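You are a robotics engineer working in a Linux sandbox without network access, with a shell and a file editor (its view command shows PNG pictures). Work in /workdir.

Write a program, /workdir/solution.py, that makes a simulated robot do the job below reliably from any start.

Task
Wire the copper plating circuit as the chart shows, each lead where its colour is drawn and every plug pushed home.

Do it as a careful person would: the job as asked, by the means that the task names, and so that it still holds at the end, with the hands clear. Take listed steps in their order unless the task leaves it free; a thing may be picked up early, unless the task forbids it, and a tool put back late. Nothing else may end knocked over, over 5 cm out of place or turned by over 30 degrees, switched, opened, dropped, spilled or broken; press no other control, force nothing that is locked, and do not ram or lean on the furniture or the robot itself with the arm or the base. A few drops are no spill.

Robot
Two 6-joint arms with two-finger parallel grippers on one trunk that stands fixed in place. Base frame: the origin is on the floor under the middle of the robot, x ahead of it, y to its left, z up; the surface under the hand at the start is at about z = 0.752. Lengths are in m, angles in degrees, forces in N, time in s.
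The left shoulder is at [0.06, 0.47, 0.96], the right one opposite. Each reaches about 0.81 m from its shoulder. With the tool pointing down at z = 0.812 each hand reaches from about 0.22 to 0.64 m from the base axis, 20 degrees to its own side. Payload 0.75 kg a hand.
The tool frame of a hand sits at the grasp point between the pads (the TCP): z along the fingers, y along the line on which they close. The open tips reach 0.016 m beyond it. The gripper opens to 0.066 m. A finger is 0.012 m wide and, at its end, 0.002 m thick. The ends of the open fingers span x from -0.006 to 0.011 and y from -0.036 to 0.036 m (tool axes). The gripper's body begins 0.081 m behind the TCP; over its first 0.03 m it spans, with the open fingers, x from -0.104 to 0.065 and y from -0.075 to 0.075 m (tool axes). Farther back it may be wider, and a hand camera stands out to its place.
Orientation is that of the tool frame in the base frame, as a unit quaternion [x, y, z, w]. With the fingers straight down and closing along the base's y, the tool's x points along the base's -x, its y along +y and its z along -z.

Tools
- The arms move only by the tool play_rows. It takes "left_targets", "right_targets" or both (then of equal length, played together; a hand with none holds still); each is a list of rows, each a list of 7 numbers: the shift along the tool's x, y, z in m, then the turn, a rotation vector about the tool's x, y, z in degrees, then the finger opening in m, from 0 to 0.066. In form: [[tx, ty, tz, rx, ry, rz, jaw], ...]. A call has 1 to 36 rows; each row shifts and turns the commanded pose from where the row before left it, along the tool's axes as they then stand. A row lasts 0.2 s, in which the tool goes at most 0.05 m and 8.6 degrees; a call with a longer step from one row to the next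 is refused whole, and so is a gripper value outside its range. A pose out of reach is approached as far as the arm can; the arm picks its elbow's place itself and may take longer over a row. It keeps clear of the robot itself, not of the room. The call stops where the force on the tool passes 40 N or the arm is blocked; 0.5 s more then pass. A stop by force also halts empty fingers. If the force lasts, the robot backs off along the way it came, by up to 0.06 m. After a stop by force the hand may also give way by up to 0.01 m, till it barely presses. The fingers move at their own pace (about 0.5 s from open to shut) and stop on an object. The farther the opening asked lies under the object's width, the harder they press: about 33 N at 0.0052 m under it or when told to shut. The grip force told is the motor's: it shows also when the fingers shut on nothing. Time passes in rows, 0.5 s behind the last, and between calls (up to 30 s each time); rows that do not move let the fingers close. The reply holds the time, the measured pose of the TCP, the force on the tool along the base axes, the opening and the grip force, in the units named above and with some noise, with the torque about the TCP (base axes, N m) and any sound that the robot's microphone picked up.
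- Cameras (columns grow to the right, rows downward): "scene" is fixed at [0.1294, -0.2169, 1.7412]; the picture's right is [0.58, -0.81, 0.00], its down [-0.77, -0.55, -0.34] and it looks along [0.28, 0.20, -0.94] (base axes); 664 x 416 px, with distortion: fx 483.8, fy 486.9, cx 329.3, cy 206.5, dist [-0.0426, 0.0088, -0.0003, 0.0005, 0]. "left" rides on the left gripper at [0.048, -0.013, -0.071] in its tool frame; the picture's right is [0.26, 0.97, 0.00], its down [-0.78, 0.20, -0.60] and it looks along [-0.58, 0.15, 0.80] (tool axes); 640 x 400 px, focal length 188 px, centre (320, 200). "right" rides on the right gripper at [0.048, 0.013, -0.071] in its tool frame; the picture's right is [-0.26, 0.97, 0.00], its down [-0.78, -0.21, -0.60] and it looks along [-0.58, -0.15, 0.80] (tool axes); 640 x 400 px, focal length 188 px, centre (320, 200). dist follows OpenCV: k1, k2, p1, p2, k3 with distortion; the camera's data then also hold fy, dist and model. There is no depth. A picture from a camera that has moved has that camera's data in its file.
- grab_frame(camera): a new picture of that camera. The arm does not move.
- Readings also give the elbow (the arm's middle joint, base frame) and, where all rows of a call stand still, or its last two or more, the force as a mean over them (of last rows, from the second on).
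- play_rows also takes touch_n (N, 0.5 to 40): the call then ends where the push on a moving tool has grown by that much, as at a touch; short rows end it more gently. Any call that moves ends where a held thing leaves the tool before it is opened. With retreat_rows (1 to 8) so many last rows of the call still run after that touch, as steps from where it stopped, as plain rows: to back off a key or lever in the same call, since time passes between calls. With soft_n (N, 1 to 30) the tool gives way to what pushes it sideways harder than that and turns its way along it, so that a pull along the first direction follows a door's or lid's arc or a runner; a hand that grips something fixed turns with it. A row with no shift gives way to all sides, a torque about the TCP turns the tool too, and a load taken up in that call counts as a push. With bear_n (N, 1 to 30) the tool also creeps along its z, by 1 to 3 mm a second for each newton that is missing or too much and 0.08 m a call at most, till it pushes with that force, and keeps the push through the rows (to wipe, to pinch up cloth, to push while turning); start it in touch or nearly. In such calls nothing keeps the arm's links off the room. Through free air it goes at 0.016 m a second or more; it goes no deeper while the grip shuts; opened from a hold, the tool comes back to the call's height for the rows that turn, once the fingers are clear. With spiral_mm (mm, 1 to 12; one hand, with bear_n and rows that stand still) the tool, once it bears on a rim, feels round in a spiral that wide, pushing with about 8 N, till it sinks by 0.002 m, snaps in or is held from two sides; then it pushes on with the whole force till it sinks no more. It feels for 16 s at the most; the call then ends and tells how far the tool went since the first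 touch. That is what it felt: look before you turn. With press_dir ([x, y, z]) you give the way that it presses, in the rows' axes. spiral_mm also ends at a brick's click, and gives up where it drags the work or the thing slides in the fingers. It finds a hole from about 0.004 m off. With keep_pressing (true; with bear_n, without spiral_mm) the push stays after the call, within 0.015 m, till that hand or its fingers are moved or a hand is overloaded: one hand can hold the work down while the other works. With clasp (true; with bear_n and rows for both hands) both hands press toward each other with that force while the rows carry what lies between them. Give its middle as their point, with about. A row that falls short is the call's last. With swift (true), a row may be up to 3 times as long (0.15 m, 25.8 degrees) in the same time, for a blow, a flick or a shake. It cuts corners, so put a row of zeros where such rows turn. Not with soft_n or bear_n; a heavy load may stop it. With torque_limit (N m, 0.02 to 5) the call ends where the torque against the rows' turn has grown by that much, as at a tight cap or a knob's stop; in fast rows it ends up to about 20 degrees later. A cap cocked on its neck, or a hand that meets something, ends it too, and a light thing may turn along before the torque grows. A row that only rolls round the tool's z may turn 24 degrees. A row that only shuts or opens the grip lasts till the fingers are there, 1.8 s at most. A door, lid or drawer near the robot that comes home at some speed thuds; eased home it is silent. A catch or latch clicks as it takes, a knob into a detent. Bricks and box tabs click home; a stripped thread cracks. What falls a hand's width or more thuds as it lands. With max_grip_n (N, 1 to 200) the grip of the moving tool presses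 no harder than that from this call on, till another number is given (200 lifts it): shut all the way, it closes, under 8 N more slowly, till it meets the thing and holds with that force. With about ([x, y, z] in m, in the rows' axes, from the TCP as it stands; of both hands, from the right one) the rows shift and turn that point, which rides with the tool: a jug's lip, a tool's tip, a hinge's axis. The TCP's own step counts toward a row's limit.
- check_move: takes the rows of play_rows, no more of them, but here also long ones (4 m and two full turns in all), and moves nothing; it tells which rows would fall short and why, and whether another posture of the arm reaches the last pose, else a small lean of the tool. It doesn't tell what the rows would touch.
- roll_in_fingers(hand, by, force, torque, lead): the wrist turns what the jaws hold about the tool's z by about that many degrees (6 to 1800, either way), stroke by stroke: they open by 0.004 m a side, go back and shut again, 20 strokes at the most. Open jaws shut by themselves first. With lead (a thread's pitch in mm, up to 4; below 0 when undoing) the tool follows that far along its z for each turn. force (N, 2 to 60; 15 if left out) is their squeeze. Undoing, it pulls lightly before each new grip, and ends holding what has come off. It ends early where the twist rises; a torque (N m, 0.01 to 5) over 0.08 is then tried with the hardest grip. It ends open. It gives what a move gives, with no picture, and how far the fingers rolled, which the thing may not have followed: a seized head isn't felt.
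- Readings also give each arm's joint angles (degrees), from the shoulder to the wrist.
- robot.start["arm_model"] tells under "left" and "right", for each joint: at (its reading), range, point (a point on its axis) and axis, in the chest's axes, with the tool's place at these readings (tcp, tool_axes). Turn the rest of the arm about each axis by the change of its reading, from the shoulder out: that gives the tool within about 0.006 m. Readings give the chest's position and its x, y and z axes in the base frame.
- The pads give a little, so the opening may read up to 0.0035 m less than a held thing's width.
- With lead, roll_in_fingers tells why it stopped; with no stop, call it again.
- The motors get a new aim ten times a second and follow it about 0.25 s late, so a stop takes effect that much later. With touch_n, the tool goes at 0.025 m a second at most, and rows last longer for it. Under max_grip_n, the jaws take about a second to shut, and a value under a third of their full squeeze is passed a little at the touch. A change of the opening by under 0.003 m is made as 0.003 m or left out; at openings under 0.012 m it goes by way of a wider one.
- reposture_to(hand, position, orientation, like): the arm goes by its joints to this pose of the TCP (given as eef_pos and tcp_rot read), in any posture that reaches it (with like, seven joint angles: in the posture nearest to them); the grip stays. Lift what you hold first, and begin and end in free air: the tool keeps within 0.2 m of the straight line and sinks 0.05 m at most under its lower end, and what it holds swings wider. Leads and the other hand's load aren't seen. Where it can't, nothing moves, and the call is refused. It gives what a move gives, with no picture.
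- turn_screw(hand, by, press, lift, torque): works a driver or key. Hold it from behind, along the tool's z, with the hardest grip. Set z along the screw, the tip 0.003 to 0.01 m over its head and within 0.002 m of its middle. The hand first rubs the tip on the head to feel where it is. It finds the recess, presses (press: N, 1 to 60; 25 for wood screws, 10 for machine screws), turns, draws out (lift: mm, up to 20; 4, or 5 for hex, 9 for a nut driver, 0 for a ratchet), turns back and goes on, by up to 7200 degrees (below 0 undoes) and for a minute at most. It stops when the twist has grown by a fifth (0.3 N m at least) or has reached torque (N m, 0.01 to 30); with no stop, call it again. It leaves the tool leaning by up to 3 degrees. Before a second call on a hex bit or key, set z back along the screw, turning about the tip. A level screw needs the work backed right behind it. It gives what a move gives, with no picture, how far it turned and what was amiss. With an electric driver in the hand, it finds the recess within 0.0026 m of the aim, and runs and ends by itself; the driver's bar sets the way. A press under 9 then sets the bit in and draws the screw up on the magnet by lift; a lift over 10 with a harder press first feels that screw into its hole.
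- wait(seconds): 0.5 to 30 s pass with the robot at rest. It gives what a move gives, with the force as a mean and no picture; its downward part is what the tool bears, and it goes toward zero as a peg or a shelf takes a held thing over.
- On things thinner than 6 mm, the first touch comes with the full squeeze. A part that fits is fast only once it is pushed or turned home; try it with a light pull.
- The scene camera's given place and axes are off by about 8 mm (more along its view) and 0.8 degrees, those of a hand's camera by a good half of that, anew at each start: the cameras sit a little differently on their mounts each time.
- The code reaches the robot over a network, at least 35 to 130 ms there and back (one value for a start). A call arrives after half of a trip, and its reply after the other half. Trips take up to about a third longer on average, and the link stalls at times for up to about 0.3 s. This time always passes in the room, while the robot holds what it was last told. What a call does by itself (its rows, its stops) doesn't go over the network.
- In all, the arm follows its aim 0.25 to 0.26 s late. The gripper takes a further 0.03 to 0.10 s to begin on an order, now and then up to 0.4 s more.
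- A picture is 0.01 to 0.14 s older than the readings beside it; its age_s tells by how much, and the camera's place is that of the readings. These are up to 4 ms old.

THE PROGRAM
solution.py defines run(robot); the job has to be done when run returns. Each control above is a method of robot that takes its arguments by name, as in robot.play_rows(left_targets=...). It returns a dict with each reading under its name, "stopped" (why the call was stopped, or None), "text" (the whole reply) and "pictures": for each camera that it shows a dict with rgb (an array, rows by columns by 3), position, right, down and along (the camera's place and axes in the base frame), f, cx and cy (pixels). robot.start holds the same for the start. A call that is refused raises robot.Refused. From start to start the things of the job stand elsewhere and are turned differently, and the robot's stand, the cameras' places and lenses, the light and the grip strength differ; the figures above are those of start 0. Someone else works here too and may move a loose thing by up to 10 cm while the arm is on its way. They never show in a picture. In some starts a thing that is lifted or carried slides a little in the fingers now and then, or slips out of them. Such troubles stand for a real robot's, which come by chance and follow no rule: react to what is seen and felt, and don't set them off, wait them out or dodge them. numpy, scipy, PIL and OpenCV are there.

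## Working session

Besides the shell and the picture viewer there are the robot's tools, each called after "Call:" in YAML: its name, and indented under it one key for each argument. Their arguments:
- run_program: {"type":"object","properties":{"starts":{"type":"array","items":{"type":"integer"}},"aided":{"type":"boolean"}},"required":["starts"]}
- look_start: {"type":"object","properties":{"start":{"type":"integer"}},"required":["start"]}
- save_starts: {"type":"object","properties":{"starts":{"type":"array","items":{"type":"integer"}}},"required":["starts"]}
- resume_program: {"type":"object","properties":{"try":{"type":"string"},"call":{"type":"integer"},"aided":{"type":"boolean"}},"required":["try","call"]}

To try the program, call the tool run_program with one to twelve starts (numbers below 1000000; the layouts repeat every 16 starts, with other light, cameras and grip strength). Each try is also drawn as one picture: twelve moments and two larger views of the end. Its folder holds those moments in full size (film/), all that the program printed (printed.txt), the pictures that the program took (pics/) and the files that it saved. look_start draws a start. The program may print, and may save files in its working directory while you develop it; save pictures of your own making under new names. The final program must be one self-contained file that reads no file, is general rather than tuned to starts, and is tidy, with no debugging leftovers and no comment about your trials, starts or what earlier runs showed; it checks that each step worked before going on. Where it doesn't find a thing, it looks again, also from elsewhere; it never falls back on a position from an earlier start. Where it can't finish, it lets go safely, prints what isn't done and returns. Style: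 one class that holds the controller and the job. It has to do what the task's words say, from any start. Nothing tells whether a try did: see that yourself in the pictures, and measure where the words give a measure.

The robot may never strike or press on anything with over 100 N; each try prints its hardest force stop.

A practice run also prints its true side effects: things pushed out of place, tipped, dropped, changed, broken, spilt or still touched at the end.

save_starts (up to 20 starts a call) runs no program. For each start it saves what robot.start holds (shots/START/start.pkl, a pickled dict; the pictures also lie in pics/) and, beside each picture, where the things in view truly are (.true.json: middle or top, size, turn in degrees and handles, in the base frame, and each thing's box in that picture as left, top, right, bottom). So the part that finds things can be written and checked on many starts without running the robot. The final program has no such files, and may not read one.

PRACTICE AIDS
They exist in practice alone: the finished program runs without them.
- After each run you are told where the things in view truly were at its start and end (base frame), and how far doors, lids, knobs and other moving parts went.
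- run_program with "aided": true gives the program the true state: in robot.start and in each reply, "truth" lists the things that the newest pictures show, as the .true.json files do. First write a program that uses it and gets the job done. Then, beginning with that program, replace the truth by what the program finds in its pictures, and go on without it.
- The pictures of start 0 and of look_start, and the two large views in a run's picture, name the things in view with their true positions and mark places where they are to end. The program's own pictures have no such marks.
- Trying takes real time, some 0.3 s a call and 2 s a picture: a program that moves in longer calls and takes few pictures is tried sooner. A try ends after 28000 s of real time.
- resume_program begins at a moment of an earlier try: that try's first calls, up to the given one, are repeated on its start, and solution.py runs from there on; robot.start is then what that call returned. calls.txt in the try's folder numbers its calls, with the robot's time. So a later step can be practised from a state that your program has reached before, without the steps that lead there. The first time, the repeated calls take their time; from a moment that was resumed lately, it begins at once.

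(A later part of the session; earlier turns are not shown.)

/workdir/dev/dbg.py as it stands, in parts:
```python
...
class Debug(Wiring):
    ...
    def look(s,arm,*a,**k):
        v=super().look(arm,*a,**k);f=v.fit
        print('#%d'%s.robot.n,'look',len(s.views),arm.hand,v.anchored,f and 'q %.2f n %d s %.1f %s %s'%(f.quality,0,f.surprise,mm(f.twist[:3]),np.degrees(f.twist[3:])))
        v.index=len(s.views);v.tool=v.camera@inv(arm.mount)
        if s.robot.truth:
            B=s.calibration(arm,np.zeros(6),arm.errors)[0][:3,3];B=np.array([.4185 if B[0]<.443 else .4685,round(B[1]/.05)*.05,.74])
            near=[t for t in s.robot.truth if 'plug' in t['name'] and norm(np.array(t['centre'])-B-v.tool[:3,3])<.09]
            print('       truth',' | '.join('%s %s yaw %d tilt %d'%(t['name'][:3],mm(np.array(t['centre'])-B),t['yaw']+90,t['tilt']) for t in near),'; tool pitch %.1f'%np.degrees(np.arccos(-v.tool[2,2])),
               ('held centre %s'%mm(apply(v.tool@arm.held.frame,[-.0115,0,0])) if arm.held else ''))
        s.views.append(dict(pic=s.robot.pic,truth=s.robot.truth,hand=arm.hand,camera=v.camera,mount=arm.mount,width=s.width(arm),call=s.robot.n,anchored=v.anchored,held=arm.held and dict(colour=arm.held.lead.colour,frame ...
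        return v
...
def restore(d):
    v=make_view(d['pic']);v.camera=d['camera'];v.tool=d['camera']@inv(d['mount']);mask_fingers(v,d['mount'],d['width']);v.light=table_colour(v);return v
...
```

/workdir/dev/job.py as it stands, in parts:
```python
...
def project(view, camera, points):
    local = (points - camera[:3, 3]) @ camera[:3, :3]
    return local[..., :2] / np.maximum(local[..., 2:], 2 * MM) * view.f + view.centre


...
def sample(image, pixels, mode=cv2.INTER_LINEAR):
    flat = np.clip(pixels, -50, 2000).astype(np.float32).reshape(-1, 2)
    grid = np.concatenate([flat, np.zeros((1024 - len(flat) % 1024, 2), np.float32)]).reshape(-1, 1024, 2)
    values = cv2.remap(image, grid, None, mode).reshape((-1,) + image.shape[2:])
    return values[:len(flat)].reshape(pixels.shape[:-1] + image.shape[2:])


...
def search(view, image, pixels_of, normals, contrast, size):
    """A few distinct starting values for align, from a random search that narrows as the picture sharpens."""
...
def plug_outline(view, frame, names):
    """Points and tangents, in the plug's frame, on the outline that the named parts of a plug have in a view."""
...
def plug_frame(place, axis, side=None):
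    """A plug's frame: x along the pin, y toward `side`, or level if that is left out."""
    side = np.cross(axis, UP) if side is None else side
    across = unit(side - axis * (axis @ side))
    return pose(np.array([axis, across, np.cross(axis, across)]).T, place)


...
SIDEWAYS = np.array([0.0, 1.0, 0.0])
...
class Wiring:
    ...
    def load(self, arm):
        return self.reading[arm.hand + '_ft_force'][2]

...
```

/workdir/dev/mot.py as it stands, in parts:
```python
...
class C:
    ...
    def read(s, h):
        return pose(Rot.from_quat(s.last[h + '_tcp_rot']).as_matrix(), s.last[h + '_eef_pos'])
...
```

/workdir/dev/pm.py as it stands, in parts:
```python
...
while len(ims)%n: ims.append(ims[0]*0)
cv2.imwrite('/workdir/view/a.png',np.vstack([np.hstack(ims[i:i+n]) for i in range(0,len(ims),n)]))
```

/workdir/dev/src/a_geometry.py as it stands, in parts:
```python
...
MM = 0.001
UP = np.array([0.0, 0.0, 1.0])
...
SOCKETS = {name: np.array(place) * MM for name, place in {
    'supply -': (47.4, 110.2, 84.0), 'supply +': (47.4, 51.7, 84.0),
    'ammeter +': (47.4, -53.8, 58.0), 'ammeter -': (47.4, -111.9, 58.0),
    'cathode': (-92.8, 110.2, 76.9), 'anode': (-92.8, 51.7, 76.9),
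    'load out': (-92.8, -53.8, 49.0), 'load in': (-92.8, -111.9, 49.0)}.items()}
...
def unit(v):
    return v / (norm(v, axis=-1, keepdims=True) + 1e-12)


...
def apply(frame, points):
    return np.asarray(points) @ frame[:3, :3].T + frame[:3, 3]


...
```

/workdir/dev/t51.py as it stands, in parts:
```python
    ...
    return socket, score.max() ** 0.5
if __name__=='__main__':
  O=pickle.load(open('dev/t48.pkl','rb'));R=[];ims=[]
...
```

```bash
cd /workdir; grep -l "max_grip_n': 3" runs/*/log.txt runs/*/printed.txt 2>/dev/null; for f in $(grep -l "max_grip_n': 3" runs/*/log.txt runs/*/printed.txt 2>/dev/null | head -6); do echo $f; grep -B4 -A6 "max_grip_n': 3" $f | cut -c1-190 | head -40; done
```

```text
runs/015_start101/log.txt
runs/015_start112/log.txt
runs/015_start114/log.txt
runs/015_start115/log.txt
runs/015_start101/log.txt
       truth red [-75.5 236.   68. ] yaw -31 tilt 90 ; tool pitch 12.4 held centre [-75.2 235.4  67.6]
  * held red [19.6 -0.2 16.3] ang 77.9 lean -0.0 q 0.64  0.64 0.66
#79 left 10 t 101.7 at [-57.8 256.3  70.5] lag [-0.   1.5 -0.6 -0.4  0.4  0.5] F [4.7, -3.9, -3.2] w 0.0122 33.1   
#80 left 6 t 103.6 at [-60.4 257.2  19.1] lag [ 0.1 -1.  -0.2 -0.7  0.1  0.6] F [-0.4, 0.3, 1.9] w 0.0122 32.7   
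#81 left 4 t 105.0 at [-60.7 257.5  18.7] lag [ 0.2 -0.9 -0.3 -0.7  0.4  0.7] F [0.1, -0.5, 0.8] w 0.013 3.8 {'max_grip_n': 3}  
#82 left 6 t 107.0 at [-54.2 256.2  15.1] lag [-0.2 -0.8 -0.  -0.4  0.3  0.1] F [-4.1, 1.7, 3.6] w 0.013 4.0   
#83 left 4 t 108.5 at [-54.1 256.1  15.1] lag [-0.3 -0.7 -0.1 -0.3  0.3  0.2] F [-3.8, 1.8, 4.1] w 0.0122 33.0 {'max_grip_n': 200}  
#84 left 4 t 109.9 at [-54.8 258.5  75.4] lag [-0.2  1.6 -0.3 -0.6 -0.2  0.5] F [5.2, -2.5, -3.5] w 0.0122 32.6   
#85 look 15 left True q 0.38 n 115 s 0.3 [-0.1 -0.3 -0.5] [-0.  -0.   0.1]
       truth red [-69.5 253.   69. ] yaw 20 tilt 96 | blu [-92.5 300.    7. ] yaw 10 tilt 90 ; tool pitch 37.0 held centre [-69.3 252.9  68. ]
  * held red [17.5  0.1 22.6] ang 55.4 lean 0.6 q 0.58  0.58 0.66
--
       truth bla [  15.5 -255.    67. ] yaw 41 tilt 90 ; tool pitch 24.6 held centre [  15.7 -256.6   67.6]
  * held black [16.6  0.2 16. ] ang 68.0 lean 0.8 q 0.64  0.64 0.64
#314 right 12 t 411.4 at [  18.  -278.4   67.5] lag [ 0.1  0.8 -0.4  0.6  0.4 -0.9] F [4.1, 2.0, -1.9] w 0.0122 33.2   
#315 right 6 t 413.3 at [  16.6 -280.6   16. ] lag [ 0.1 -0.7  0.1  0.8  1.  -0.4] F [-5.5, -2.0, 9.9] w 0.0122 32.7   
#316 right 4 t 414.8 at [  17.8 -280.    15.7] lag [ 0.1 -0.7  0.   0.9  0.7 -0.6] F [-7.2, -2.1, 5.9] w 0.013 4.2 {'max_grip_n': 3}  
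#317 right 4 t 416.2 at [  20.8 -278.7   14.7] lag [ 0.2 -0.6  0.1  0.6  0.1 -0.3] F [-5.3, -1.3, 2.8] w 0.013 3.7   
#318 right 4 t 417.7 at [  20.8 -278.6   14.7] lag [ 0.2 -0.4 -0.   0.7  0.4 -0.5] F [-4.2, -1.0, 3.9] w 0.0122 32.4 {'max_grip_n': 200}  
#319 right 4 t 419.2 at [  21.7 -282.4   75.5] lag [-0.   1.9 -0.7  0.6  0.2 -0.6] F [5.9, 2.2, -3.0] w 0.0122 33.4   
#320 look 65 right True q 0.48 n 96 s 0.1 [-0.3  0.2  0.4] [-0. -0.  0.]
       truth bla [  10.5 -276.    69. ] yaw -35 tilt 95 ; tool pitch 37.1 held centre [  11.  -276.6   67.2]
  * held black [15.6 -0.2 18.3] ang 58.0 lean -0.1 q 0.62  0.62 0.63
--
       truth bla [  11.5 -256.    69. ] yaw 167 tilt 92 ; tool pitch 33.3 held centre [  13.9 -257.8   67.5]
  * held black [19.4 -0.2 20. ] ang 59.7 lean -0.2 q 0.69  0.69 0.69
#381 right 5 t 526.6 at [  23.2 -279.7   65.7] lag [ 0.2  1.9 -0.9  0.7  0.6 -0.7] F [6.1, 2.2, -3.2] w 0.0126 33.5   
#382 right 6 t 528.5 at [  21.  -282.1   14.7] lag [ 0.3 -0.8  0.2  1.1  0.8 -0.1] F [-6.4, -2.4, 7.5] w 0.0126 32.5   
#383 right 4 t 529.9 at [  21.3 -281.7   14.7] lag [ 0.3 -0.7  0.   1.1  0.9 -0. ] F [-6.0, -0.8, 6.6] w 0.0137 3.8 {'max_grip_n': 3}  
#384 right 3 t 531.2 at [  23.4 -280.    14.2] lag [ 0.5 -0.5  0.1  0.6  0.2 -0.1] F [-6.3, -2.2, 2.7] w 0.0137 4.3   
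#385 right 4 t 532.6 at [  23.8 -280.    14.4] lag [ 0.5 -0.5  0.   0.6  0.3 -0.1] F [-4.0, -0.6, 2.3] w 0.0126 33.6 {'max_grip_n': 200}  
#386 right 4 t 534.1 at [  26.1 -284.4   74.4] lag [ 0.3  2.2 -1.1  0.7  0.4 -0.5] F [6.6, 1.2, -2.4] w 0.0126 33.1   
#387 look 81 right True q 0.49 n 92 s 0.1 [ 0.2 -0.1  0.5] [ 0. -0. -0.]
       truth bla [  11.5 -275.    69. ] yaw 151 tilt 96 ; tool pitch 37.3 held centre [  11.9 -276.1   66.1]
  * held black [18.2 -0.4 22.1] ang 54.0 lean -0.8 q 0.60  0.60 0.67
--
       truth bla [  18.5 -257.    67. ] yaw 163 tilt 92 ; tool pitch 32.7 held centre [  18.3 -257.3   66.3]
  * held black [17.3 -0.3 19.3] ang 60.3 lean -0.5 q 0.68  0.68 0.68
#410 right 5 t 573.7 at [  21.6 -279.4   67.3] lag [ 0.1  1.8 -0.7  0.6  0.4 -0.5] F [6.8, 2.6, -2.4] w 0.0122 32.5   
#411 right 6 t 575.5 at [  19.9 -281.5   14.4] lag [ 0.1 -0.5  0.1  0.9  0.8 -0.3] F [-6.0, -1.2, 3.8] w 0.0122 33.4   
runs/015_start112/log.txt
       truth red [-30.5 268.   69. ] yaw -44 tilt 90 ; tool pitch 20.3 held centre [-31.  267.1  69. ]
  * held red [16.6  0.1 15.2] ang 69.0 lean 0.4 q 0.56  0.56 0.55
#58 left 11 t 79.0 at [ -0.9 251.7  63.4] lag [-0.4 -0.4  0.2 -0.   0.5  0.2] F [-7.5, 4.0, 1.1] w 0.0122 32.8   
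#59 left 6 t 80.9 at [  1.2 252.1  14.2] lag [-0.4 -0.5 -0.6 -0.2  0.4  0.1] F [-0.4, -1.0, 1.4] w 0.0122 33.3   
#60 left 4 t 82.8 at [  1.3 252.2  14. ] lag [-0.3 -0.6 -0.4 -0.5  0.2 -0. ] F [-0.9, -0.8, 7.0] w 0.0129 3.6 {'max_grip_n': 3}  
#61 left 5 t 84.4 at [  3.5 252.3  13.1] lag [-0.2 -0.5  0.2 -0.3 -0.2 -0.2] F [-8.7, 3.7, 4.0] w 0.0131 4.1   
#62 left 4 t 85.8 at [  3.4 251.8  13.1] lag [-0.2 -0.5  0.1 -0.5 -0.2 -0. ] F [-8.9, 4.6, 3.8] w 0.0122 32.9 {'max_grip_n': 200}  
#63 left 4 t 87.2 at [  2.5 253.8  73.4] lag [-0.1  1.7 -0.  -0.6 -0.6  0. ] F [6.4, -3.1, -2.3] w 0.0122 33.3   
#64 look 14 left True q 0.40 n 66 s 0.2 [-0.6 -0.2 -0.4] [ 0.  -0.1  0. ]
       truth red [ -8.5 251.   70. ] yaw 10 tilt 100 ; tool pitch 37.0 held centre [ -9.3 250.8  65.8]
  * held red [13.9  0.  20.5] ang 53.6 lean 0.3 q 0.47  0.47 0.46
--
       truth blu [-120.5  272.     7. ] yaw -36 tilt 90 | blu [-147.5  235.    69. ] yaw -37 tilt 90 ; tool pitch 12.8 held centre [-147.2  234.6   67.5]
  * held blue [20.9 -0.3 14.5] ang 78.3 lean -0.0 q 0.51  0.51 0.52
#220 left 8 t 255.6 at [-134.9  227.4   70.4] lag [-0.2  1.5 -0.9  0.1  0.6  0. ] F [4.0, -4.4, -1.9] w 0.0122 32.6   
#221 left 6 t 257.4 at [-137.2  229.6   16.6] lag [-0.3 -0.8 -0.6  0.   0.4 -0.3] F [-0.5, 0.1, 5.2] w 0.0122 33.3   
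#222 left 4 t 258.8 at [-137.2  229.9   16.1] lag [-0.2 -0.7 -0.6  0.   0.3 -0.2] F [-0.4, -0.8, 5.9] w 0.0129 4.0 {'max_grip_n': 3}  
#223 left 6 t 260.6 at [-131.6  229.    14.2] lag [-0.3 -0.7  0.1  0.2  0.  -0.3] F [-5.2, 5.1, 3.8] w 0.0131 3.7   
#224 left 4 t 262.0 at [-131.5  228.5   14.2] lag [-0.3 -0.6 -0.1  0.1  0.2 -0.1] F [-4.3, 3.2, 3.1] w 0.0122 33.0 {'max_grip_n': 200}  
#225 left 4 t 263.4 at [-130.3  228.8   76.6] lag [-0.1  1.6 -0.7 -0.2 -0.   0.1] F [3.7, -3.9, -3.8] w 0.0122 33.3   
#226 look 33 left True q 0.52 n 67 s 0.5 [ 0.8  0.2 -0.1] [0.2 0.  0.1]
       truth blu [-120.5  272.     7. ] yaw -34 tilt 90 | blu [-144.5  229.    73. ] yaw 0 tilt 104 ; tool pitch 36.9 held centre [-146.7  229.6   68.9]
  * held blue [17.9  0.7 22.6] ang 54.7 lean 1.6 q 0.49  0.49 0.56
--
       truth bla [  38.5 -279.    69. ] yaw 70 tilt 89 ; tool pitch 20.5 held centre [  38.4 -278.5   67. ]
  * held black [19.2  0.1 16.9] ang 71.8 lean 0.6 q 0.65  0.65 0.68
#449 right 17 t 552.2 at [  39.2 -297.5   65.8] lag [ 0.7 -0.7 -0.2  0.3  0.2 -0. ] F [-0.8, 0.9, 1.7] w 0.0122 33.9   
#450 right 6 t 554.0 at [  37.8 -301.2   16.9] lag [ 0.4 -0.8  0.2  0.6  0.6 -0.2] F [-5.2, 0.1, 3.3] w 0.0122 33.2   
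#451 right 4 t 555.4 at [  38.7 -300.6   16.8] lag [ 0.4 -0.8  0.3  0.9  0.3 -0.5] F [-3.8, -0.2, 4.1] w 0.0129 3.8 {'max_grip_n': 3}  
#452 right 5 t 557.0 at [  42.6 -299.9   15.1] lag [ 0.5 -0.9  0.4  0.6  0.1  0.1] F [-7.0, -0.3, 3.6] w 0.0131 4.5   
#453 right 4 t 558.4 at [  42.8 -299.8   14.9] lag [ 0.5 -0.6  0.1  0.6  0.4  0.1] F [-6.9, -1.0, 4.8] w 0.0122 33.7 {'max_grip_n': 200}  
#454 right 4 t 559.8 at [  42.8 -304.    74.1] lag [ 0.4  1.8 -0.3  0.7 -0.2 -0.6] F [4.5, 1.0, -3.7] w 0.0122 33.1   
#455 look 77 right True q 0.46 n 72 s 0.2 [ 0.2 -0.5 -0.2] [ 0.   0.1 -0.1]
       truth bla [  29.5 -297.    68. ] yaw -40 tilt 101 ; tool pitch 37.1 held centre [  29.6 -295.9   66.4]
  * held black [16.8 -0.9 22.3] ang 55.6 lean -1.6 q 0.58  0.58 0.65
runs/015_start114/log.txt
       truth blu [ 35.5 205.   72. ] yaw -19 tilt 89 ; tool pitch 0.7 held centre [ 33.7 203.6  72. ]
  * held blue [21.   0.2  7.1] ang 90.0 lean 0.1 q 0.36  0.36 0.43
#81 left 37 t 116.7 at [ 34.6 301.6  60.1] lag [-0.2 -0.2 -0.5 -0.6  0.4  0.6] F [3.4, -1.0, 1.6] w 0.0123 26.2   
#82 left 5 t 118.3 at [ 34.4 304.1  13.9] lag [-0.1 -0.6 -0.8 -0.7  1.3  0.8] F [-5.4, 2.0, 11.8] w 0.0122 26.6   
#83 left 4 t 119.7 at [ 34.5 304.3  13.8] lag [-0.1 -0.6 -0.7 -0.9  1.2  0.9] F [-6.2, 2.7, 14.0] w 0.0127 4.2 {'max_grip_n': 3}  
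#84 left 8 t 121.8 at [ 42.5 305.6  11.5] lag [-0.2  0.4 -1.1 -0.2  0.8 -0.4] F [-8.5, 1.3, 3.8] w 0.0132 1.8   
#85 left 4 t 123.2 at [ 42.5 305.4  11.4] lag [-0.1  0.4 -1.1 -0.6  0.8  0.1] F [-8.0, -0.3, 2.0] w 0.0122 25.4 {'max_grip_n': 200}  
#86 left 4 t 124.6 at [ 41.6 308.7  71.9] lag [ 0.1  2.7 -1.8 -0.6  0.7  0.2] F [10.2, -2.2, -3.8] w 0.0122 26.2   
#87 look 22 left False None
       truth blu [ 43.5 256.    7. ] yaw -34 tilt 90 | blu [ 32.5 299.   73. ] yaw -54 tilt 111 ; tool pitch 37.5 held centre [ 29.2 298.4  64.1]
  * held blue [22.4  0.1 11.9] ang 72.0 lean 0.3 q 0.59 SLID 0.36 0.59
#88 left 7 t 127.5 at [ 40.8 306.   62.2] lag [ 0.2  2.4 -1.5 -0.7  1.2  0.5] F [8.6, -2.5, -2.4] w 0.0122 26.3   
#89 left 6 t 129.3 at [ 39.  303.1  13.2] lag [ 0.  -0.5 -1.5 -0.2  1.6  0.3] F [-2.0, 3.3, 14.6] w 0.0122 25.9   
#90 left 4 t 130.7 at [ 38.9 303.3  13.2] lag [ 0.1 -0.5 -1.5 -0.3  1.7  0.3] F [-6.8, 4.8, 15.3] w 0.0127 3.9 {'max_grip_n': 3}  
#91 left 5 t 132.2 at [ 41.7 304.3  11.3] lag [-0.4  0.  -0.5 -0.3  0.2 -0.1] F [-8.9, 0.5, 2.8] w 0.013 5.0   
#92 left 4 t 133.6 at [ 41.5 304.3  11.3] lag [-0.4  0.2 -0.8 -0.2  0.6 -0.1] F [-8.2, 1.6, 2.0] w 0.0122 25.7 {'max_grip_n': 200}  
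#93 left 4 t 135.0 at [ 41.5 309.4  70.1] lag [-0.1  2.6 -1.2 -0.6  0.1  0.4] F [8.4, -1.1, -2.3] w 0.0122 25.7   
#94 look 23 left False None
       truth blu [ 43.5 256.    7. ] yaw -34 tilt 90 | blu [ 32.5 300.   71. ] yaw -53 tilt 112 ; tool pitch 37.7 held centre [ 28.8 298.7  62.3]
  * held blue [22.2  0.1 12. ] ang 73.3 lean -0.0 q 0.57 SLID 0.35 0.57
--
       truth blu [ 40.5 254.   64. ] yaw -47 tilt 90 | blu [ 43.5 287.    7. ] yaw -22 tilt 90 ; tool pitch 9.1 held centre [ 40.9 252.8  63.6]
  * held blue [20.8 -0.3 15. ] ang 80.8 lean -0.2 q 0.56  0.56 0.56
#113 left 18 t 164.2 at [ 20.4 242.7  71.7] lag [-0.1  2.2 -1.4 -0.2  0.8  0.5] F [7.1, -3.2, -1.4] w 0.0122 25.4   
#114 left 6 t 166.0 at [ 15.4 244.7  18.2] lag [-0.1 -0.7 -0.7 -0.3  1.1  0.2] F [-2.6, 1.4, 7.9] w 0.0122 26.1   
#115 left 4 t 167.4 at [ 16.4 244.4  17.7] lag [ 0.  -0.6 -0.8 -0.6  0.9  0.8] F [-0.8, -0.2, 6.4] w 0.013 4.6 {'max_grip_n': 3}  
#116 left 6 t 169.2 at [ 22.1 244.8  12.5] lag [-0.3  0.1 -0.8 -0.3  0.6  0. ] F [-8.1, 3.0, 3.7] w 0.0132 2.5   
#117 left 4 t 170.5 at [ 22.8 244.6  12.7] lag [-0.3  0.3 -1.2 -0.3  0.9 -0.1] F [-3.7, -0.1, 2.6] w 0.0122 26.6 {'max_grip_n': 200}  
#118 left 4 t 171.9 at [ 20.5 249.   71.5] lag [-0.   2.5 -1.3 -0.6  0.5  0.2] F [9.2, -1.8, -3.8] w 0.0122 25.8   
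#119 look 28 left True q 0.49 n 113 s 0.4 [-0.8 -0.5  0.1] [0.1 0.  0. ]
       truth blu [  8.5 239.   66. ] yaw 36 tilt 94 | blu [ 43.5 295.    7. ] yaw 0 tilt 90 ; tool pitch 37.9 held centre [  8.2 237.6  63.5]
  * held blue [18.7  0.1 21.4] ang 55.9 lean 0.2 q 0.60  0.60 0.60
--
       truth yel [  -4.5 -211.    65. ] yaw 21 tilt 92 | yel [  13.5 -252.     7. ] yaw 22 tilt 90 ; tool pitch 21.3 held centre [  -5.6 -212.6   63.5]
  * held yellow [19.1  0.4 15.5] ang 71.1 lean 1.2 q 0.62  0.62 0.63
#207 right 11 t 319.3 at [ -20.4 -220.4   66.1] lag [ 0.   2.  -0.2  0.5  0.1 -0.6] F [7.6, 2.6, -2.9] w 0.0122 26.4   
#208 right 6 t 321.1 at [ -22.6 -222.3   14.9] lag [-0.1 -0.7  0.2  0.7  0.8 -0. ] F [-6.7, -4.1, 4.9] w 0.0122 26.1   
#209 right 4 t 322.4 at [ -22.  -221.8   14.8] lag [-0.1 -0.7  0.3  0.9  0.5 -0.2] F [-4.4, -2.8, 5.7] w 0.013 4.4 {'max_grip_n': 3}  
#210 right 5 t 324.0 at [ -18.9 -220.4   14.3] lag [ 0.3 -0.7  0.5  0.5 -0.1  0.3] F [-9.4, -3.7, 4.6] w 0.013 4.2   
#211 right 4 t 325.4 at [ -18.8 -220.3   14.3] lag [ 0.3 -0.6  0.2  0.5  0.2  0.2] F [-9.2, -2.5, 2.5] w 0.0122 25.7 {'max_grip_n': 200}  
runs/015_start115/log.txt
       truth bla [  86.5 -244.    66. ] yaw 58 tilt 90 ; tool pitch 24.6 held centre [  88.1 -243.7   66.1]
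  * held black [17.5  0.3 18. ] ang 67.2 lean 0.5 q 0.74  0.74 0.74
#391 right 16 t 522.7 at [  40.9 -279.8   67.8] lag [ 0.1  2.1 -0.9  0.4  0.4 -0.6] F [5.8, 2.9, -4.2] w 0.0122 32.4   
#392 right 6 t 524.4 at [  37.1 -281.7   16.8] lag [ 0.  -0.9 -0.1  0.7  0.6 -0.1] F [-3.7, -1.8, 8.9] w 0.0122 32.9   
#393 right 4 t 525.8 at [  37.4 -281.5   16. ] lag [ 0.  -0.8 -0.2  0.7  0.6 -0.2] F [-5.0, -1.4, 6.9] w 0.0129 4.3 {'max_grip_n': 3}  
#394 right 4 t 527.1 at [  42.  -280.2   14.4] lag [ 0.2 -0.5 -0.   0.3  0.4  0.1] F [-8.6, -2.5, 3.7] w 0.0129 4.1   
#395 right 4 t 528.5 at [  42.2 -280.2   14.2] lag [ 0.2 -0.5 -0.1  0.3  0.4  0.1] F [-9.0, -1.3, 6.2] w 0.0122 33.0 {'max_grip_n': 200}  
#396 right 4 t 529.9 at [  42.6 -282.    73.7] lag [ 0.2  2.3 -1.   0.7  0.3 -0.1] F [5.8, 1.5, -3.0] w 0.0122 33.7   
#397 look 126 right True q 0.51 n 88 s 0.1 [ 0.5 -0.1  0.1] [0. 0. 0.]
       truth bla [  30.5 -275.    68. ] yaw -37 tilt 97 ; tool pitch 37.5 held centre [  30.9 -274.5   65.6]
  * held black [16.9  0.1 19.4] ang 58.5 lean 0.0 q 0.73  0.73 0.73
```

```bash
cd /workdir; grep "inspect" runs/053_start200/log.txt | cut -c1-170 | head -34; sed -n '/^def find_rings/,/^$/p;/^def fit_board/,/^def [a-z_]*(/p' dev/src/b_vision.py; sed -n '/^def align/,/^def board_edges/p' dev/src/b_vision.py | head -60
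```

```text
  * inspect ammeter + red [ 47.4 -54.   57.9] yaw 70.1 pitch -89.8 q 0.61 sh 1.00 like 0.00 gap -0.1
  * inspect supply + red [47.4 51.7 84. ] yaw -180.0 pitch -90.0 q 0.00 sh 0.00 like 0.00 gap 0.0
  * inspect load in yellow [ -93.2 -112.2   51.5] yaw -178.4 pitch -89.8 q 0.53 sh 1.00 like 0.00 gap 2.5
  * inspect ammeter - yellow [  47.3 -112.6   58.7] yaw -96.1 pitch -89.9 q 0.69 sh 1.00 like 0.00 gap 0.7
  * inspect supply - black [ 47.4 110.2  84. ] yaw -180.0 pitch -90.0 q 0.00 sh 0.00 like 0.00 gap 0.0
  * inspect cathode black [-92.9 109.7  78.1] yaw 168.9 pitch -89.8 q 0.63 sh 1.00 like 0.00 gap 1.2
  * inspect load out blue [-92.6 -53.8  50.2] yaw -29.8 pitch -89.8 q 0.42 sh 1.00 like 0.00 gap 1.2
  * inspect anode blue [-92.6  51.3  77.7] yaw -17.8 pitch -89.3 q 0.65 sh 1.00 like 0.00 gap 0.8
  * inspect ammeter + red [ 47.4 -53.8  58. ] yaw -180.0 pitch -90.0 q 0.00 sh 0.00 like 0.00 gap 0.0
  * inspect supply + red [47.4 51.6 92. ] yaw -94.2 pitch -89.7 q 0.38 sh 1.00 like 0.00 gap 8.0
  * inspect load in yellow [ -93.2 -112.4   51. ] yaw 19.7 pitch -89.6 q 0.57 sh 1.00 like 0.00 gap 2.0
  * inspect ammeter - yellow [  47.4 -111.9   58. ] yaw -180.0 pitch -90.0 q 0.00 sh 0.00 like 0.00 gap 0.0
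  * inspect supply - black [ 47.5 109.9  84.5] yaw 120.8 pitch -89.9 q 0.68 sh 1.00 like 0.00 gap 0.5
  * inspect cathode black [-92.9 109.7  77.5] yaw 146.6 pitch -89.6 q 0.64 sh 1.00 like 0.00 gap 0.6
  * inspect load out blue [-93.3 -53.8  51.5] yaw 60.4 pitch -89.5 q 0.44 sh 1.00 like 0.00 gap 2.5
  * inspect anode blue [-93.   51.4  78. ] yaw -40.4 pitch -89.4 q 0.70 sh 1.00 like 0.00 gap 1.1
  * inspect ammeter + red [ 47.4 -54.   58. ] yaw 63.1 pitch -89.9 q 0.59 sh 1.00 like 0.00 gap -0.0
  * inspect supply + red [47.4 51.7 84. ] yaw -180.0 pitch -90.0 q 0.00 sh 0.00 like 0.00 gap 0.0
  * inspect load in yellow [ -93.3 -112.3   51.4] yaw 116.3 pitch -89.8 q 0.52 sh 1.00 like 0.00 gap 2.4
  * inspect ammeter - yellow [  47.3 -112.7   58.8] yaw 110.3 pitch -90.0 q 0.69 sh 1.00 like 0.00 gap 0.8
  * inspect supply - black [ 47.4 110.2  84. ] yaw -180.0 pitch -90.0 q 0.00 sh 0.00 like 0.00 gap 0.0
  * inspect cathode black [-92.8 109.7  78.1] yaw -165.1 pitch -89.9 q 0.63 sh 1.00 like 0.00 gap 1.2
  * inspect load out blue [-92.6 -53.8  50.4] yaw 44.6 pitch -89.8 q 0.42 sh 1.00 like 0.00 gap 1.4
  * inspect anode blue [-92.8  50.9  78.1] yaw 51.5 pitch -89.6 q 0.66 sh 1.00 like 0.00 gap 1.2
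  * inspect ammeter + red [ 47.4 -53.8  58. ] yaw -180.0 pitch -90.0 q 0.00 sh 0.00 like 0.00 gap 0.0
  * inspect supply + red [47.3 51.1 85.6] yaw -142.1 pitch -89.9 q 0.62 sh 1.00 like 0.00 gap 1.6
  * inspect load in yellow [ -93.4 -112.2   51. ] yaw 41.9 pitch -89.4 q 0.58 sh 1.00 like 0.00 gap 2.0
  * inspect ammeter - yellow [  47.4 -111.9   58. ] yaw -180.0 pitch -90.0 q 0.00 sh 0.00 like 0.00 gap 0.0
  * inspect supply - black [ 47.5 110.1  85. ] yaw -92.2 pitch -89.9 q 0.66 sh 1.00 like 0.00 gap 1.0
  * inspect cathode black [-93.  109.8  77.6] yaw -170.0 pitch -89.7 q 0.63 sh 1.00 like 0.00 gap 0.7
  * inspect load out blue [-93.3 -53.8  51.1] yaw 51.1 pitch -89.3 q 0.45 sh 1.00 like 0.00 gap 2.1
  * inspect anode blue [-93.4  51.4  78.3] yaw 7.7 pitch -89.8 q 0.68 sh 1.00 like 0.00 gap 1.4
def fit_board(view, camera, spread):
    """Corrects a camera pose, whose twist has the given spread, by the board's edges; None if too few are in view."""
    points, tangents, contrast = visible_edges(view, camera)
    if len(points) < 60:
        return None
    some = slice(None, None, len(points) // 220 + 1)
    starts = search(view, view.image, lambda trials: project_many(view, camera, 1.3 * trials @ spread.T, points[some]),
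                    project_edges(view, camera, points[some], tangents[some])[1], contrast[some], 6)
    fits = []
    for v in [np.zeros(6)] + [1.3 * start for start in starts]:
        for reaches in ((7, 5, 4), (3, 2, 2)):
            points, tangents, contrast = visible_edges(view, camera @ twist(spread @ v))
            if len(points) < 60:
                break
            part = (view, view.image,
                    lambda u: project_edges(view, camera @ twist(spread @ u), points, tangents), contrast)
            v, fit, covariance = align([part], v, reaches, 1.5)
        else:
            fits.append(SimpleNamespace(twist=spread @ v, covariance=spread @ covariance @ spread.T, quality=fit.mean(),
                                        surprise=v @ v, score=fit.sum() - 0.2 * len(fit) - v @ v))
    return max(fits, key=lambda f: f.score, default=None)


def find_rings(view, socket):
def find_rings(view, socket):
    """The middle, in a socket's plane, of the rings that are seen round its hole; the socket's place if none are."""
    angles, radii = np.arange(32) * np.pi / 16, np.r_[1.2:4.3:0.4, 8.2:11.1:0.4] * MM
    rings, middle = radii[:, None, None] * np.c_[np.cos(angles), np.sin(angles), 0 * angles], socket
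    for reach, step in ((7, 0.5), (0.6, 0.1)):
        middles = middle + np.mgrid[-reach:reach + 0.01:step, -reach:reach + 0.01:step, :1].reshape(3, -1).T * MM
        profiles = sample(view.image, project(view, view.camera, middles[:, None, None] + rings))
        steps = np.delete(profiles[:, 2:] - profiles[:, :-2], [6, 7], 1)
        scores = ((steps / (norm(steps, axis=3, keepdims=True) + 15)).mean(2) ** 2).sum(2).mean(1)
        middle = middles[scores.argmax()]
    return middle if scores.max() > 0.05 else socket

def align(parts, v, reaches, noise):
    """Fits parameters v, which have a standard normal prior, so that outlines lie on edges.

    Each part is (view, image, outline, contrast), where outline(v) gives pixels and normals. Returns v, how well each
    point sits on an edge, and the covariance of v.
    """
    steps = np.eye(len(v)) * 1e-3
    for reach in reaches:
        found = []
        for view, image, outline, contrast in parts:
            pixels, normals = outline(v)
            slopes = np.stack([((outline(v + step)[0] - pixels) * normals).sum(1) * 1e3 for step in steps], 1)
            found.append((*find_edges(view, image, pixels, normals, contrast, reach), slopes))
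        offsets, strength, slopes = map(np.concatenate, zip(*found))
        change, scale = np.zeros(len(v)), max(reach / 3, 0.5)
        for _ in range(4):
            weights = strength / (1 + ((offsets - slopes @ change) / scale) ** 2) ** 2 / (2 * noise * scale) ** 2
            covariance = inv(slopes.T @ (slopes * weights[:, None]) + np.eye(len(v)))
            change = covariance @ (slopes.T @ (weights * offsets) - v)
        v = v + change
    return v, strength * np.exp(-0.5 * ((offsets - slopes @ change) / 0.7) ** 2), covariance


def search(view, image, pixels_of, normals, contrast, size):
    """A few distinct starting values for align, from a random search that narrows as the picture sharpens."""
    random = np.random.default_rng(0)
    trials = np.r_[np.zeros((1, size)), random.normal(size=(1500, size))]
    for blur, scatter in ((5, 0.35), (3.5, 0.2), (2, 0)):
        soft, pixels = blurred(image, 0.7 * blur), pixels_of(trials)
        step = sample(soft, pixels + normals * blur) - sample(soft, pixels - normals * blur)
        response = edge_response(step, contrast)
        score = np.where(is_free(view, pixels), response / (response + 0.3 * norm(contrast, axis=1) + 3), 0.2).mean(1)
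        trials = trials[np.argsort(0.002 * (trials ** 2).sum(1) - score)]
        if scatter:
            trials = np.r_[trials[:25], np.repeat(trials[:25], 20, 0) + random.normal(size=(500, size)) * scatter]
    starts = []
    for v in trials[:60]:
        if len(starts) < 4 and all(norm(v - other) > 0.7 for other in starts):
            starts.append(v)
    return starts


def fit_mount(view, hand, width):
    """The camera's true place on the hand, from the outline of the fingers: pose, its spread and the fit's quality."""
    points, tangents = [], []
    for side in (-1, 1):
        for edge, first, last, count in (('MA', 0.3, 0.93, 14), ('AB', 0.3, 0.7, 4), ('BC', 0.06, 0.93, 30)):
            a, b = finger_points(edge, width, side)
            points += [a + (b - a) * share for share in np.linspace(first, last, count)]
            tangents += [unit(a - b) * side] * count
    points, tangents, contrast = np.array(points), np.array(tangents), np.full((len(points), 1), 100.0)
    mount, spread, image = nominal_mount(hand), np.diag([0.005] * 3 + [0.006] * 3), view.image[..., :1].copy()
    part = (view, image, lambda v: project_edges(view, mount @ twist(spread @ v), points, tangents), contrast)
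    starts = search(view, image, lambda trials: project_many(view, mount, trials @ spread.T, points),
                    part[2](np.zeros(6))[1], contrast, 6)
    v, fit, covariance = max((align([part], v, (6, 4, 3, 2, 2), 1.0) for v in starts), key=lambda f: f[1].sum())
    return mount @ twist(spread @ v), spread @ np.linalg.cholesky(covariance), fit.mean()


# ---------------------------------------------------------------- the board in a picture
```

```bash
cd /workdir; cat > dev/t68.py <<'E'
# data set of close views of standing plugs
import sys,pickle,re; sys.path.insert(0,'/workdir/dev')
from dbg import *
D=[]
for d in sorted(glob.glob('/workdir/runs/0[2-9]*/views.pkl')):
    d=d[:-10]
    if int(d.split('/')[-1][:3])<28: continue
    L=open(d+'/log.txt').read().split('\n');V=None;snapped=set();last=None;tip=None
    for l in L:
        if m:=re.match(r'#\d+ look (\d+)',l): last=int(m[1])
        if m:=re.search(r' at \[\s*([-\d.]+)\s+([-\d.]+)',l): tip=np.array([float(m[1])+8,float(m[2])])*MM
        near=lambda p:min(SOCKETS,key=lambda n:norm(SOCKETS[n][:2]-p))
        if 'snap' in l and l.startswith('#'): snapped.add(near(tip))
        if 'heard: pop' in l: snapped.discard(near(tip))
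        if m:=re.search(r'\* standing (True |False )?(\w+) \[\s*([-\d.]+)\s+([-\d.]+).* q ([\d.]+).*gap (.*)',l):
            n=near(np.array([float(m[3]),float(m[4])])*MM)
            V=V or pickle.load(open(d+'/views.pkl','rb'))
            v=dict(V[last]);v.update(run=d.split('/')[-1],idx=last,name=n,colour=m[2],snapped=n in snapped,gap=float(m[6]),q=float(m[5]),after=bool(m[1]))
            D.append(v)
pickle.dump(D,open('/workdir/dev/t68.pkl','wb'))
print(len(D))
for n in SOCKETS:
    for after in(True,False):
        g=[d['gap'] for d in D if d['name']==n and d['snapped'] and d['after']==after]
        print(n,after,len(g),np.sort(g))
E
python3 dev/t68.py
```

```text
360
supply - True 27 [-0.7 -0.6 -0.4 -0.3 -0.2 -0.2  0.   0.3  0.3  0.4  0.5  0.5  0.5  0.5  0.5  0.6  0.6  0.7  0.7  0.7  0.8  0.8  1.   1.   1.   1.2  2.9]
supply - False 6 [-0.1  0.4  0.4  0.9  1.1  1.1]
supply + True 33 [-1.  -0.7  0.4  0.4  0.5  0.6  0.6  0.6  0.6  0.6  0.7  0.7  0.7  0.7  0.8  0.9  0.9  0.9  0.9  1.   1.   1.   1.1  1.4  1.4  1.5  1.8  1.8  1.8  1.9  2.1  2.2  2.4]
supply + False 14 [0.4 1.3 1.5 1.5 1.7 1.9 2.  2.  2.2 2.3 2.5 2.7 2.7 2.8]
ammeter + True 28 [0.5 0.5 0.5 0.6 0.6 0.6 0.6 0.6 0.6 0.6 0.7 0.7 0.7 0.8 0.8 0.8 0.8 0.9 0.9 1.  1.  1.  1.1 1.2 1.2 1.3 2.6 3. ]
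ammeter + False 4 [0.9 1.  3.1 3.6]
ammeter - True 26 [0.3 0.3 0.3 0.4 0.5 0.5 0.6 0.6 0.6 0.6 0.7 0.7 0.7 0.7 0.8 0.9 0.9 0.9 0.9 0.9 0.9 1.  1.  1.  1.1 1.1]
ammeter - False 0 []
cathode True 26 [-1.7 -1.6 -1.3 -1.3 -1.3 -1.2 -1.1 -0.9 -0.9 -0.4 -0.4 -0.3 -0.3 -0.2 -0.2 -0.2 -0.2  0.1  0.2  0.2  0.3  0.5  0.5  1.1  1.3  1.4]
cathode False 0 []
anode True 27 [0.6 0.6 0.6 0.7 0.7 0.8 0.8 0.8 0.8 0.8 0.8 0.9 0.9 0.9 1.  1.1 1.2 1.3 1.3 1.4 1.5 1.5 1.5 1.7 1.8 1.9 2. ]
anode False 0 []
load out True 28 [0.6 0.7 0.8 0.8 0.9 1.  1.1 1.1 1.1 1.2 1.2 1.3 1.3 1.3 1.4 1.4 1.4 1.4 1.4 1.5 1.5 1.6 1.6 1.8 1.8 1.9 1.9 3.2]
load out False 2 [3.6 4.1]
load in True 27 [-2.8 -0.1 -0.1 -0.   0.1  0.2  0.2  0.2  0.3  0.4  0.5  0.6  0.7  0.7  0.7  0.7  0.7  0.8  0.8  0.9  1.1  1.2  1.4  1.8  2.1  2.2  2.7]
load in False 2 [1.9 2.9]
```

```bash
cd /workdir; cat > dev/t69.py <<'E'
import sys,pickle; sys.path.insert(0,'/workdir/dev')
from dbg import *
D=[d for d in pickle.load(open('/workdir/dev/t68.pkl','rb')) if d['snapped']]
def tile(d,k=5,extra=None):
    v=restore(d);s=SOCKETS[d['name']];c=project(v,v.camera,s+15*MM*UP).round().astype(int)
    x0,y0=c[0]-32,max(c[1]-38,0)
    im=cv2.resize(d['pic']['rgb'][y0:y0+80,x0:x0+64],None,fx=k,fy=k,interpolation=cv2.INTER_CUBIC)
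    im=(255*(im/255.)**.75).astype(np.uint8)
    a=np.arange(24)*np.pi/12
    pts=[project(v,v.camera,s+9.6*MM*np.c_[np.cos(a),np.sin(a),0*a])]
    f=plug_frame(s,-UP,SIDEWAYS);pts.append(project(v,v.camera,apply(f,plug_outline(v,f,('body','tail'))[0])))
    for p in np.concatenate(pts): cv2.circle(im,tuple(((p-[x0,y0]+.5)*k).astype(int)),1,(0,255,0),-1)
    cv2.putText(im,'%s %s %.1f %s'%(d['run'][1:3]+d['run'][-3:],d['name'],d['gap'],'A' if d['anchored'] else ''),(2,14),0,.5,(255,0,255),2)
    return im
if __name__=='__main__':
    S=[d for d in D if d['after'] and (d['gap']>1.85 or d['gap']<-1.25)]
    ims=[tile(d,4) for d in S];print(len(S))
    n=7
    while len(ims)%n: ims.append(ims[0]*0)
    cv2.imwrite('/workdir/view/a.png',np.vstack([np.hstack(ims[i:i+n]) for i in range(0,len(ims),n)])[:,:,::-1])
E
python3 dev/t69.py
```

```text
21
```

View /workdir/view/a.png

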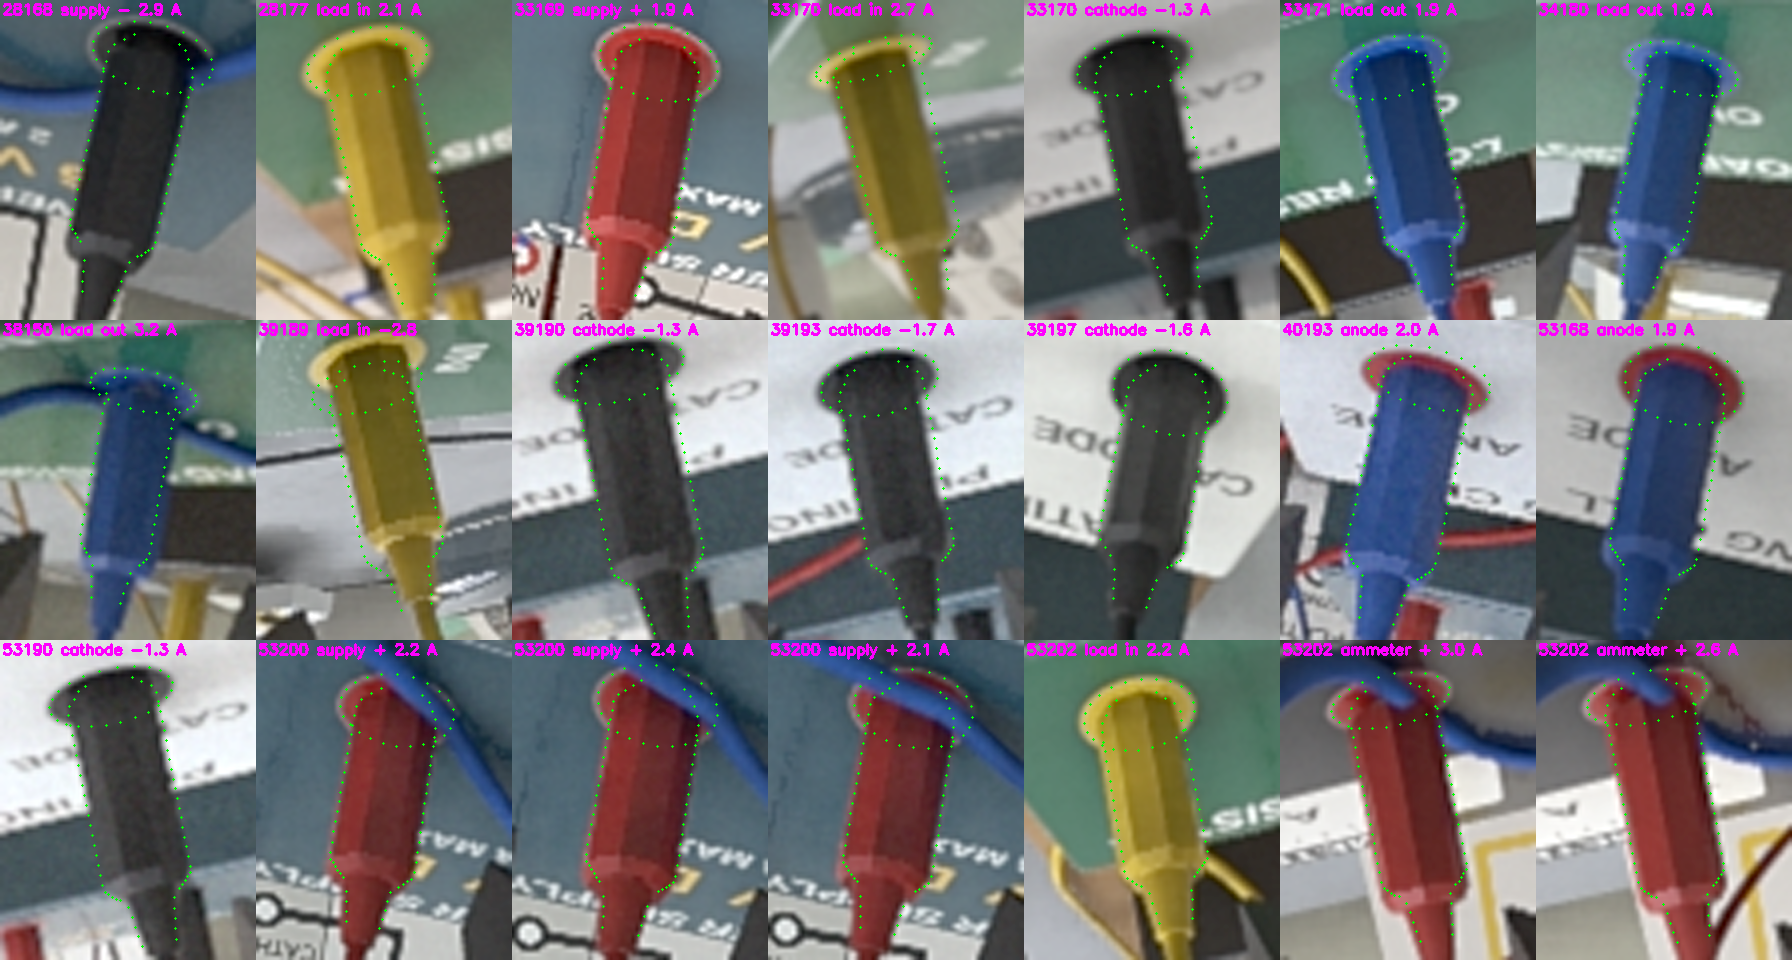

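```bash
cd /workdir; cat > dev/t70.py <<'E'
import sys,pickle; sys.path.insert(0,'/workdir/dev')
from dbg import *
from t69 import D,tile
def shoulder_gap(view,socket):
    toward=unit((view.camera[:3,3]-socket)*[1,1,0]);across=np.cross(UP,toward)
    angles=np.radians(np.arange(-35,36,7))[:,None];gaps=np.arange(-3,7,.1)*MM
    rim=socket+6.5*MM*(np.cos(angles)*toward+np.sin(angles)*across)+28*MM*UP
    light=np.log(view.rgb.mean(2)+10).astype(np.float32)
    at=lambda dz:sample(light,project(view,view.camera,rim+(gaps+dz)[:,None,None]*UP))
    step=np.sort(at(.8*MM)-at(-.8*MM),1)[:,2:-2].mean(1)
    return gaps[step.argmax()],step.max(),step
if __name__=='__main__':
  PIN={('028_start168','supply -'),('038_start150','load out'),('053_start202','ammeter +')}
  for d in D:
    v=restore(d);g,s,st=shoulder_gap(v,SOCKETS[d['name']]);d['sg']=g*1e3;d['ss']=s
    d['pin']=(d['run'],d['name']) in PIN and d['gap']>2.5
  for n in SOCKETS:
    S=sorted([d for d in D if d['name']==n],key=lambda d:d['sg'])
    print(n,' '.join('%.1f%s%s%s%s'%(d['sg'],'P'*d['pin'],'' if d['anchored'] else 'u','' if d['after'] else 'r','(%.2f)'%d['ss'] if d['ss']<.15 else '') for d in S))
E
python3 dev/t70.py
```

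```text
supply - -0.3r 0.0 0.0r 0.0r 0.1 0.2 0.2 0.2 0.3 0.3 0.3 0.3 0.4 0.4 0.4 0.4 0.5 0.6 0.6 0.7 0.7 0.8 0.8r 0.8r 0.9 0.9 1.1r 1.1 1.3 1.3 1.4 2.6P 5.6(0.14)
supply + 0.0r 0.1r 0.2 0.2 0.2 0.2 0.3 0.3 0.3 0.3r 0.3r 0.3r 0.3 0.4 0.4 0.4 0.5r 0.5 0.5 0.5 0.5r 0.6 0.6 0.6r 0.7 0.7 0.7r 0.7 0.7 0.7r 0.8 0.8 0.8 0.8 0.9 0.9 0.9 0.9r 1.0 1.1 1.1 1.1r 1.1r 1.2r 1.3 1.3 1.4
ammeter + 0.0 0.1 0.1 0.1 0.1 0.2 0.2 0.2 0.2 0.2 0.3 0.3 0.3 0.3 0.3 0.3 0.4 0.4 0.4 0.5 0.5 0.6 0.6 0.8 0.9r 1.0 1.0r 2.7P 2.8P 2.9Pr 3.2Pr 5.8u(0.12)
ammeter - 0.0 0.1 0.2 0.2 0.2 0.3 0.3 0.3 0.3 0.3 0.3 0.3 0.3 0.4 0.4 0.5 0.5 0.6 0.6 0.8 0.9 0.9 1.0 1.1 1.5 1.7
cathode -0.1 0.0 0.0 0.1 0.1 0.2 0.3 0.3 0.3 0.4 0.6 0.7 0.8 0.9 0.9 0.9 1.0 1.0 1.1 1.1 1.3 1.4 1.4 1.4 1.8 1.8
anode 0.2 0.3 0.3 0.3 0.4 0.4 0.4 0.5 0.5 0.5 0.5 0.5 0.6 0.7 0.7 0.7 0.7 0.8 0.8 0.8 0.9 0.9 1.0 1.1 1.2 1.2 1.3
load out -0.1 0.0 0.0 0.1 0.1 0.1 0.1 0.1 0.2 0.2 0.2 0.2 0.2 0.3 0.3 0.3 0.4 0.5 0.5 0.5 0.5 0.5 0.6 0.7 0.7 0.7 0.7 2.7Pr 2.8P 3.1Pr
load in -3.0u -0.2 -0.1 -0.1 0.1 0.2 0.2 0.2r 0.2 0.2 0.3 0.4 0.4 0.4 0.4 0.5 0.5 0.5 0.5r 0.5 0.5 0.7 0.7 0.7 0.7 0.9 1.0 1.0 1.3
```

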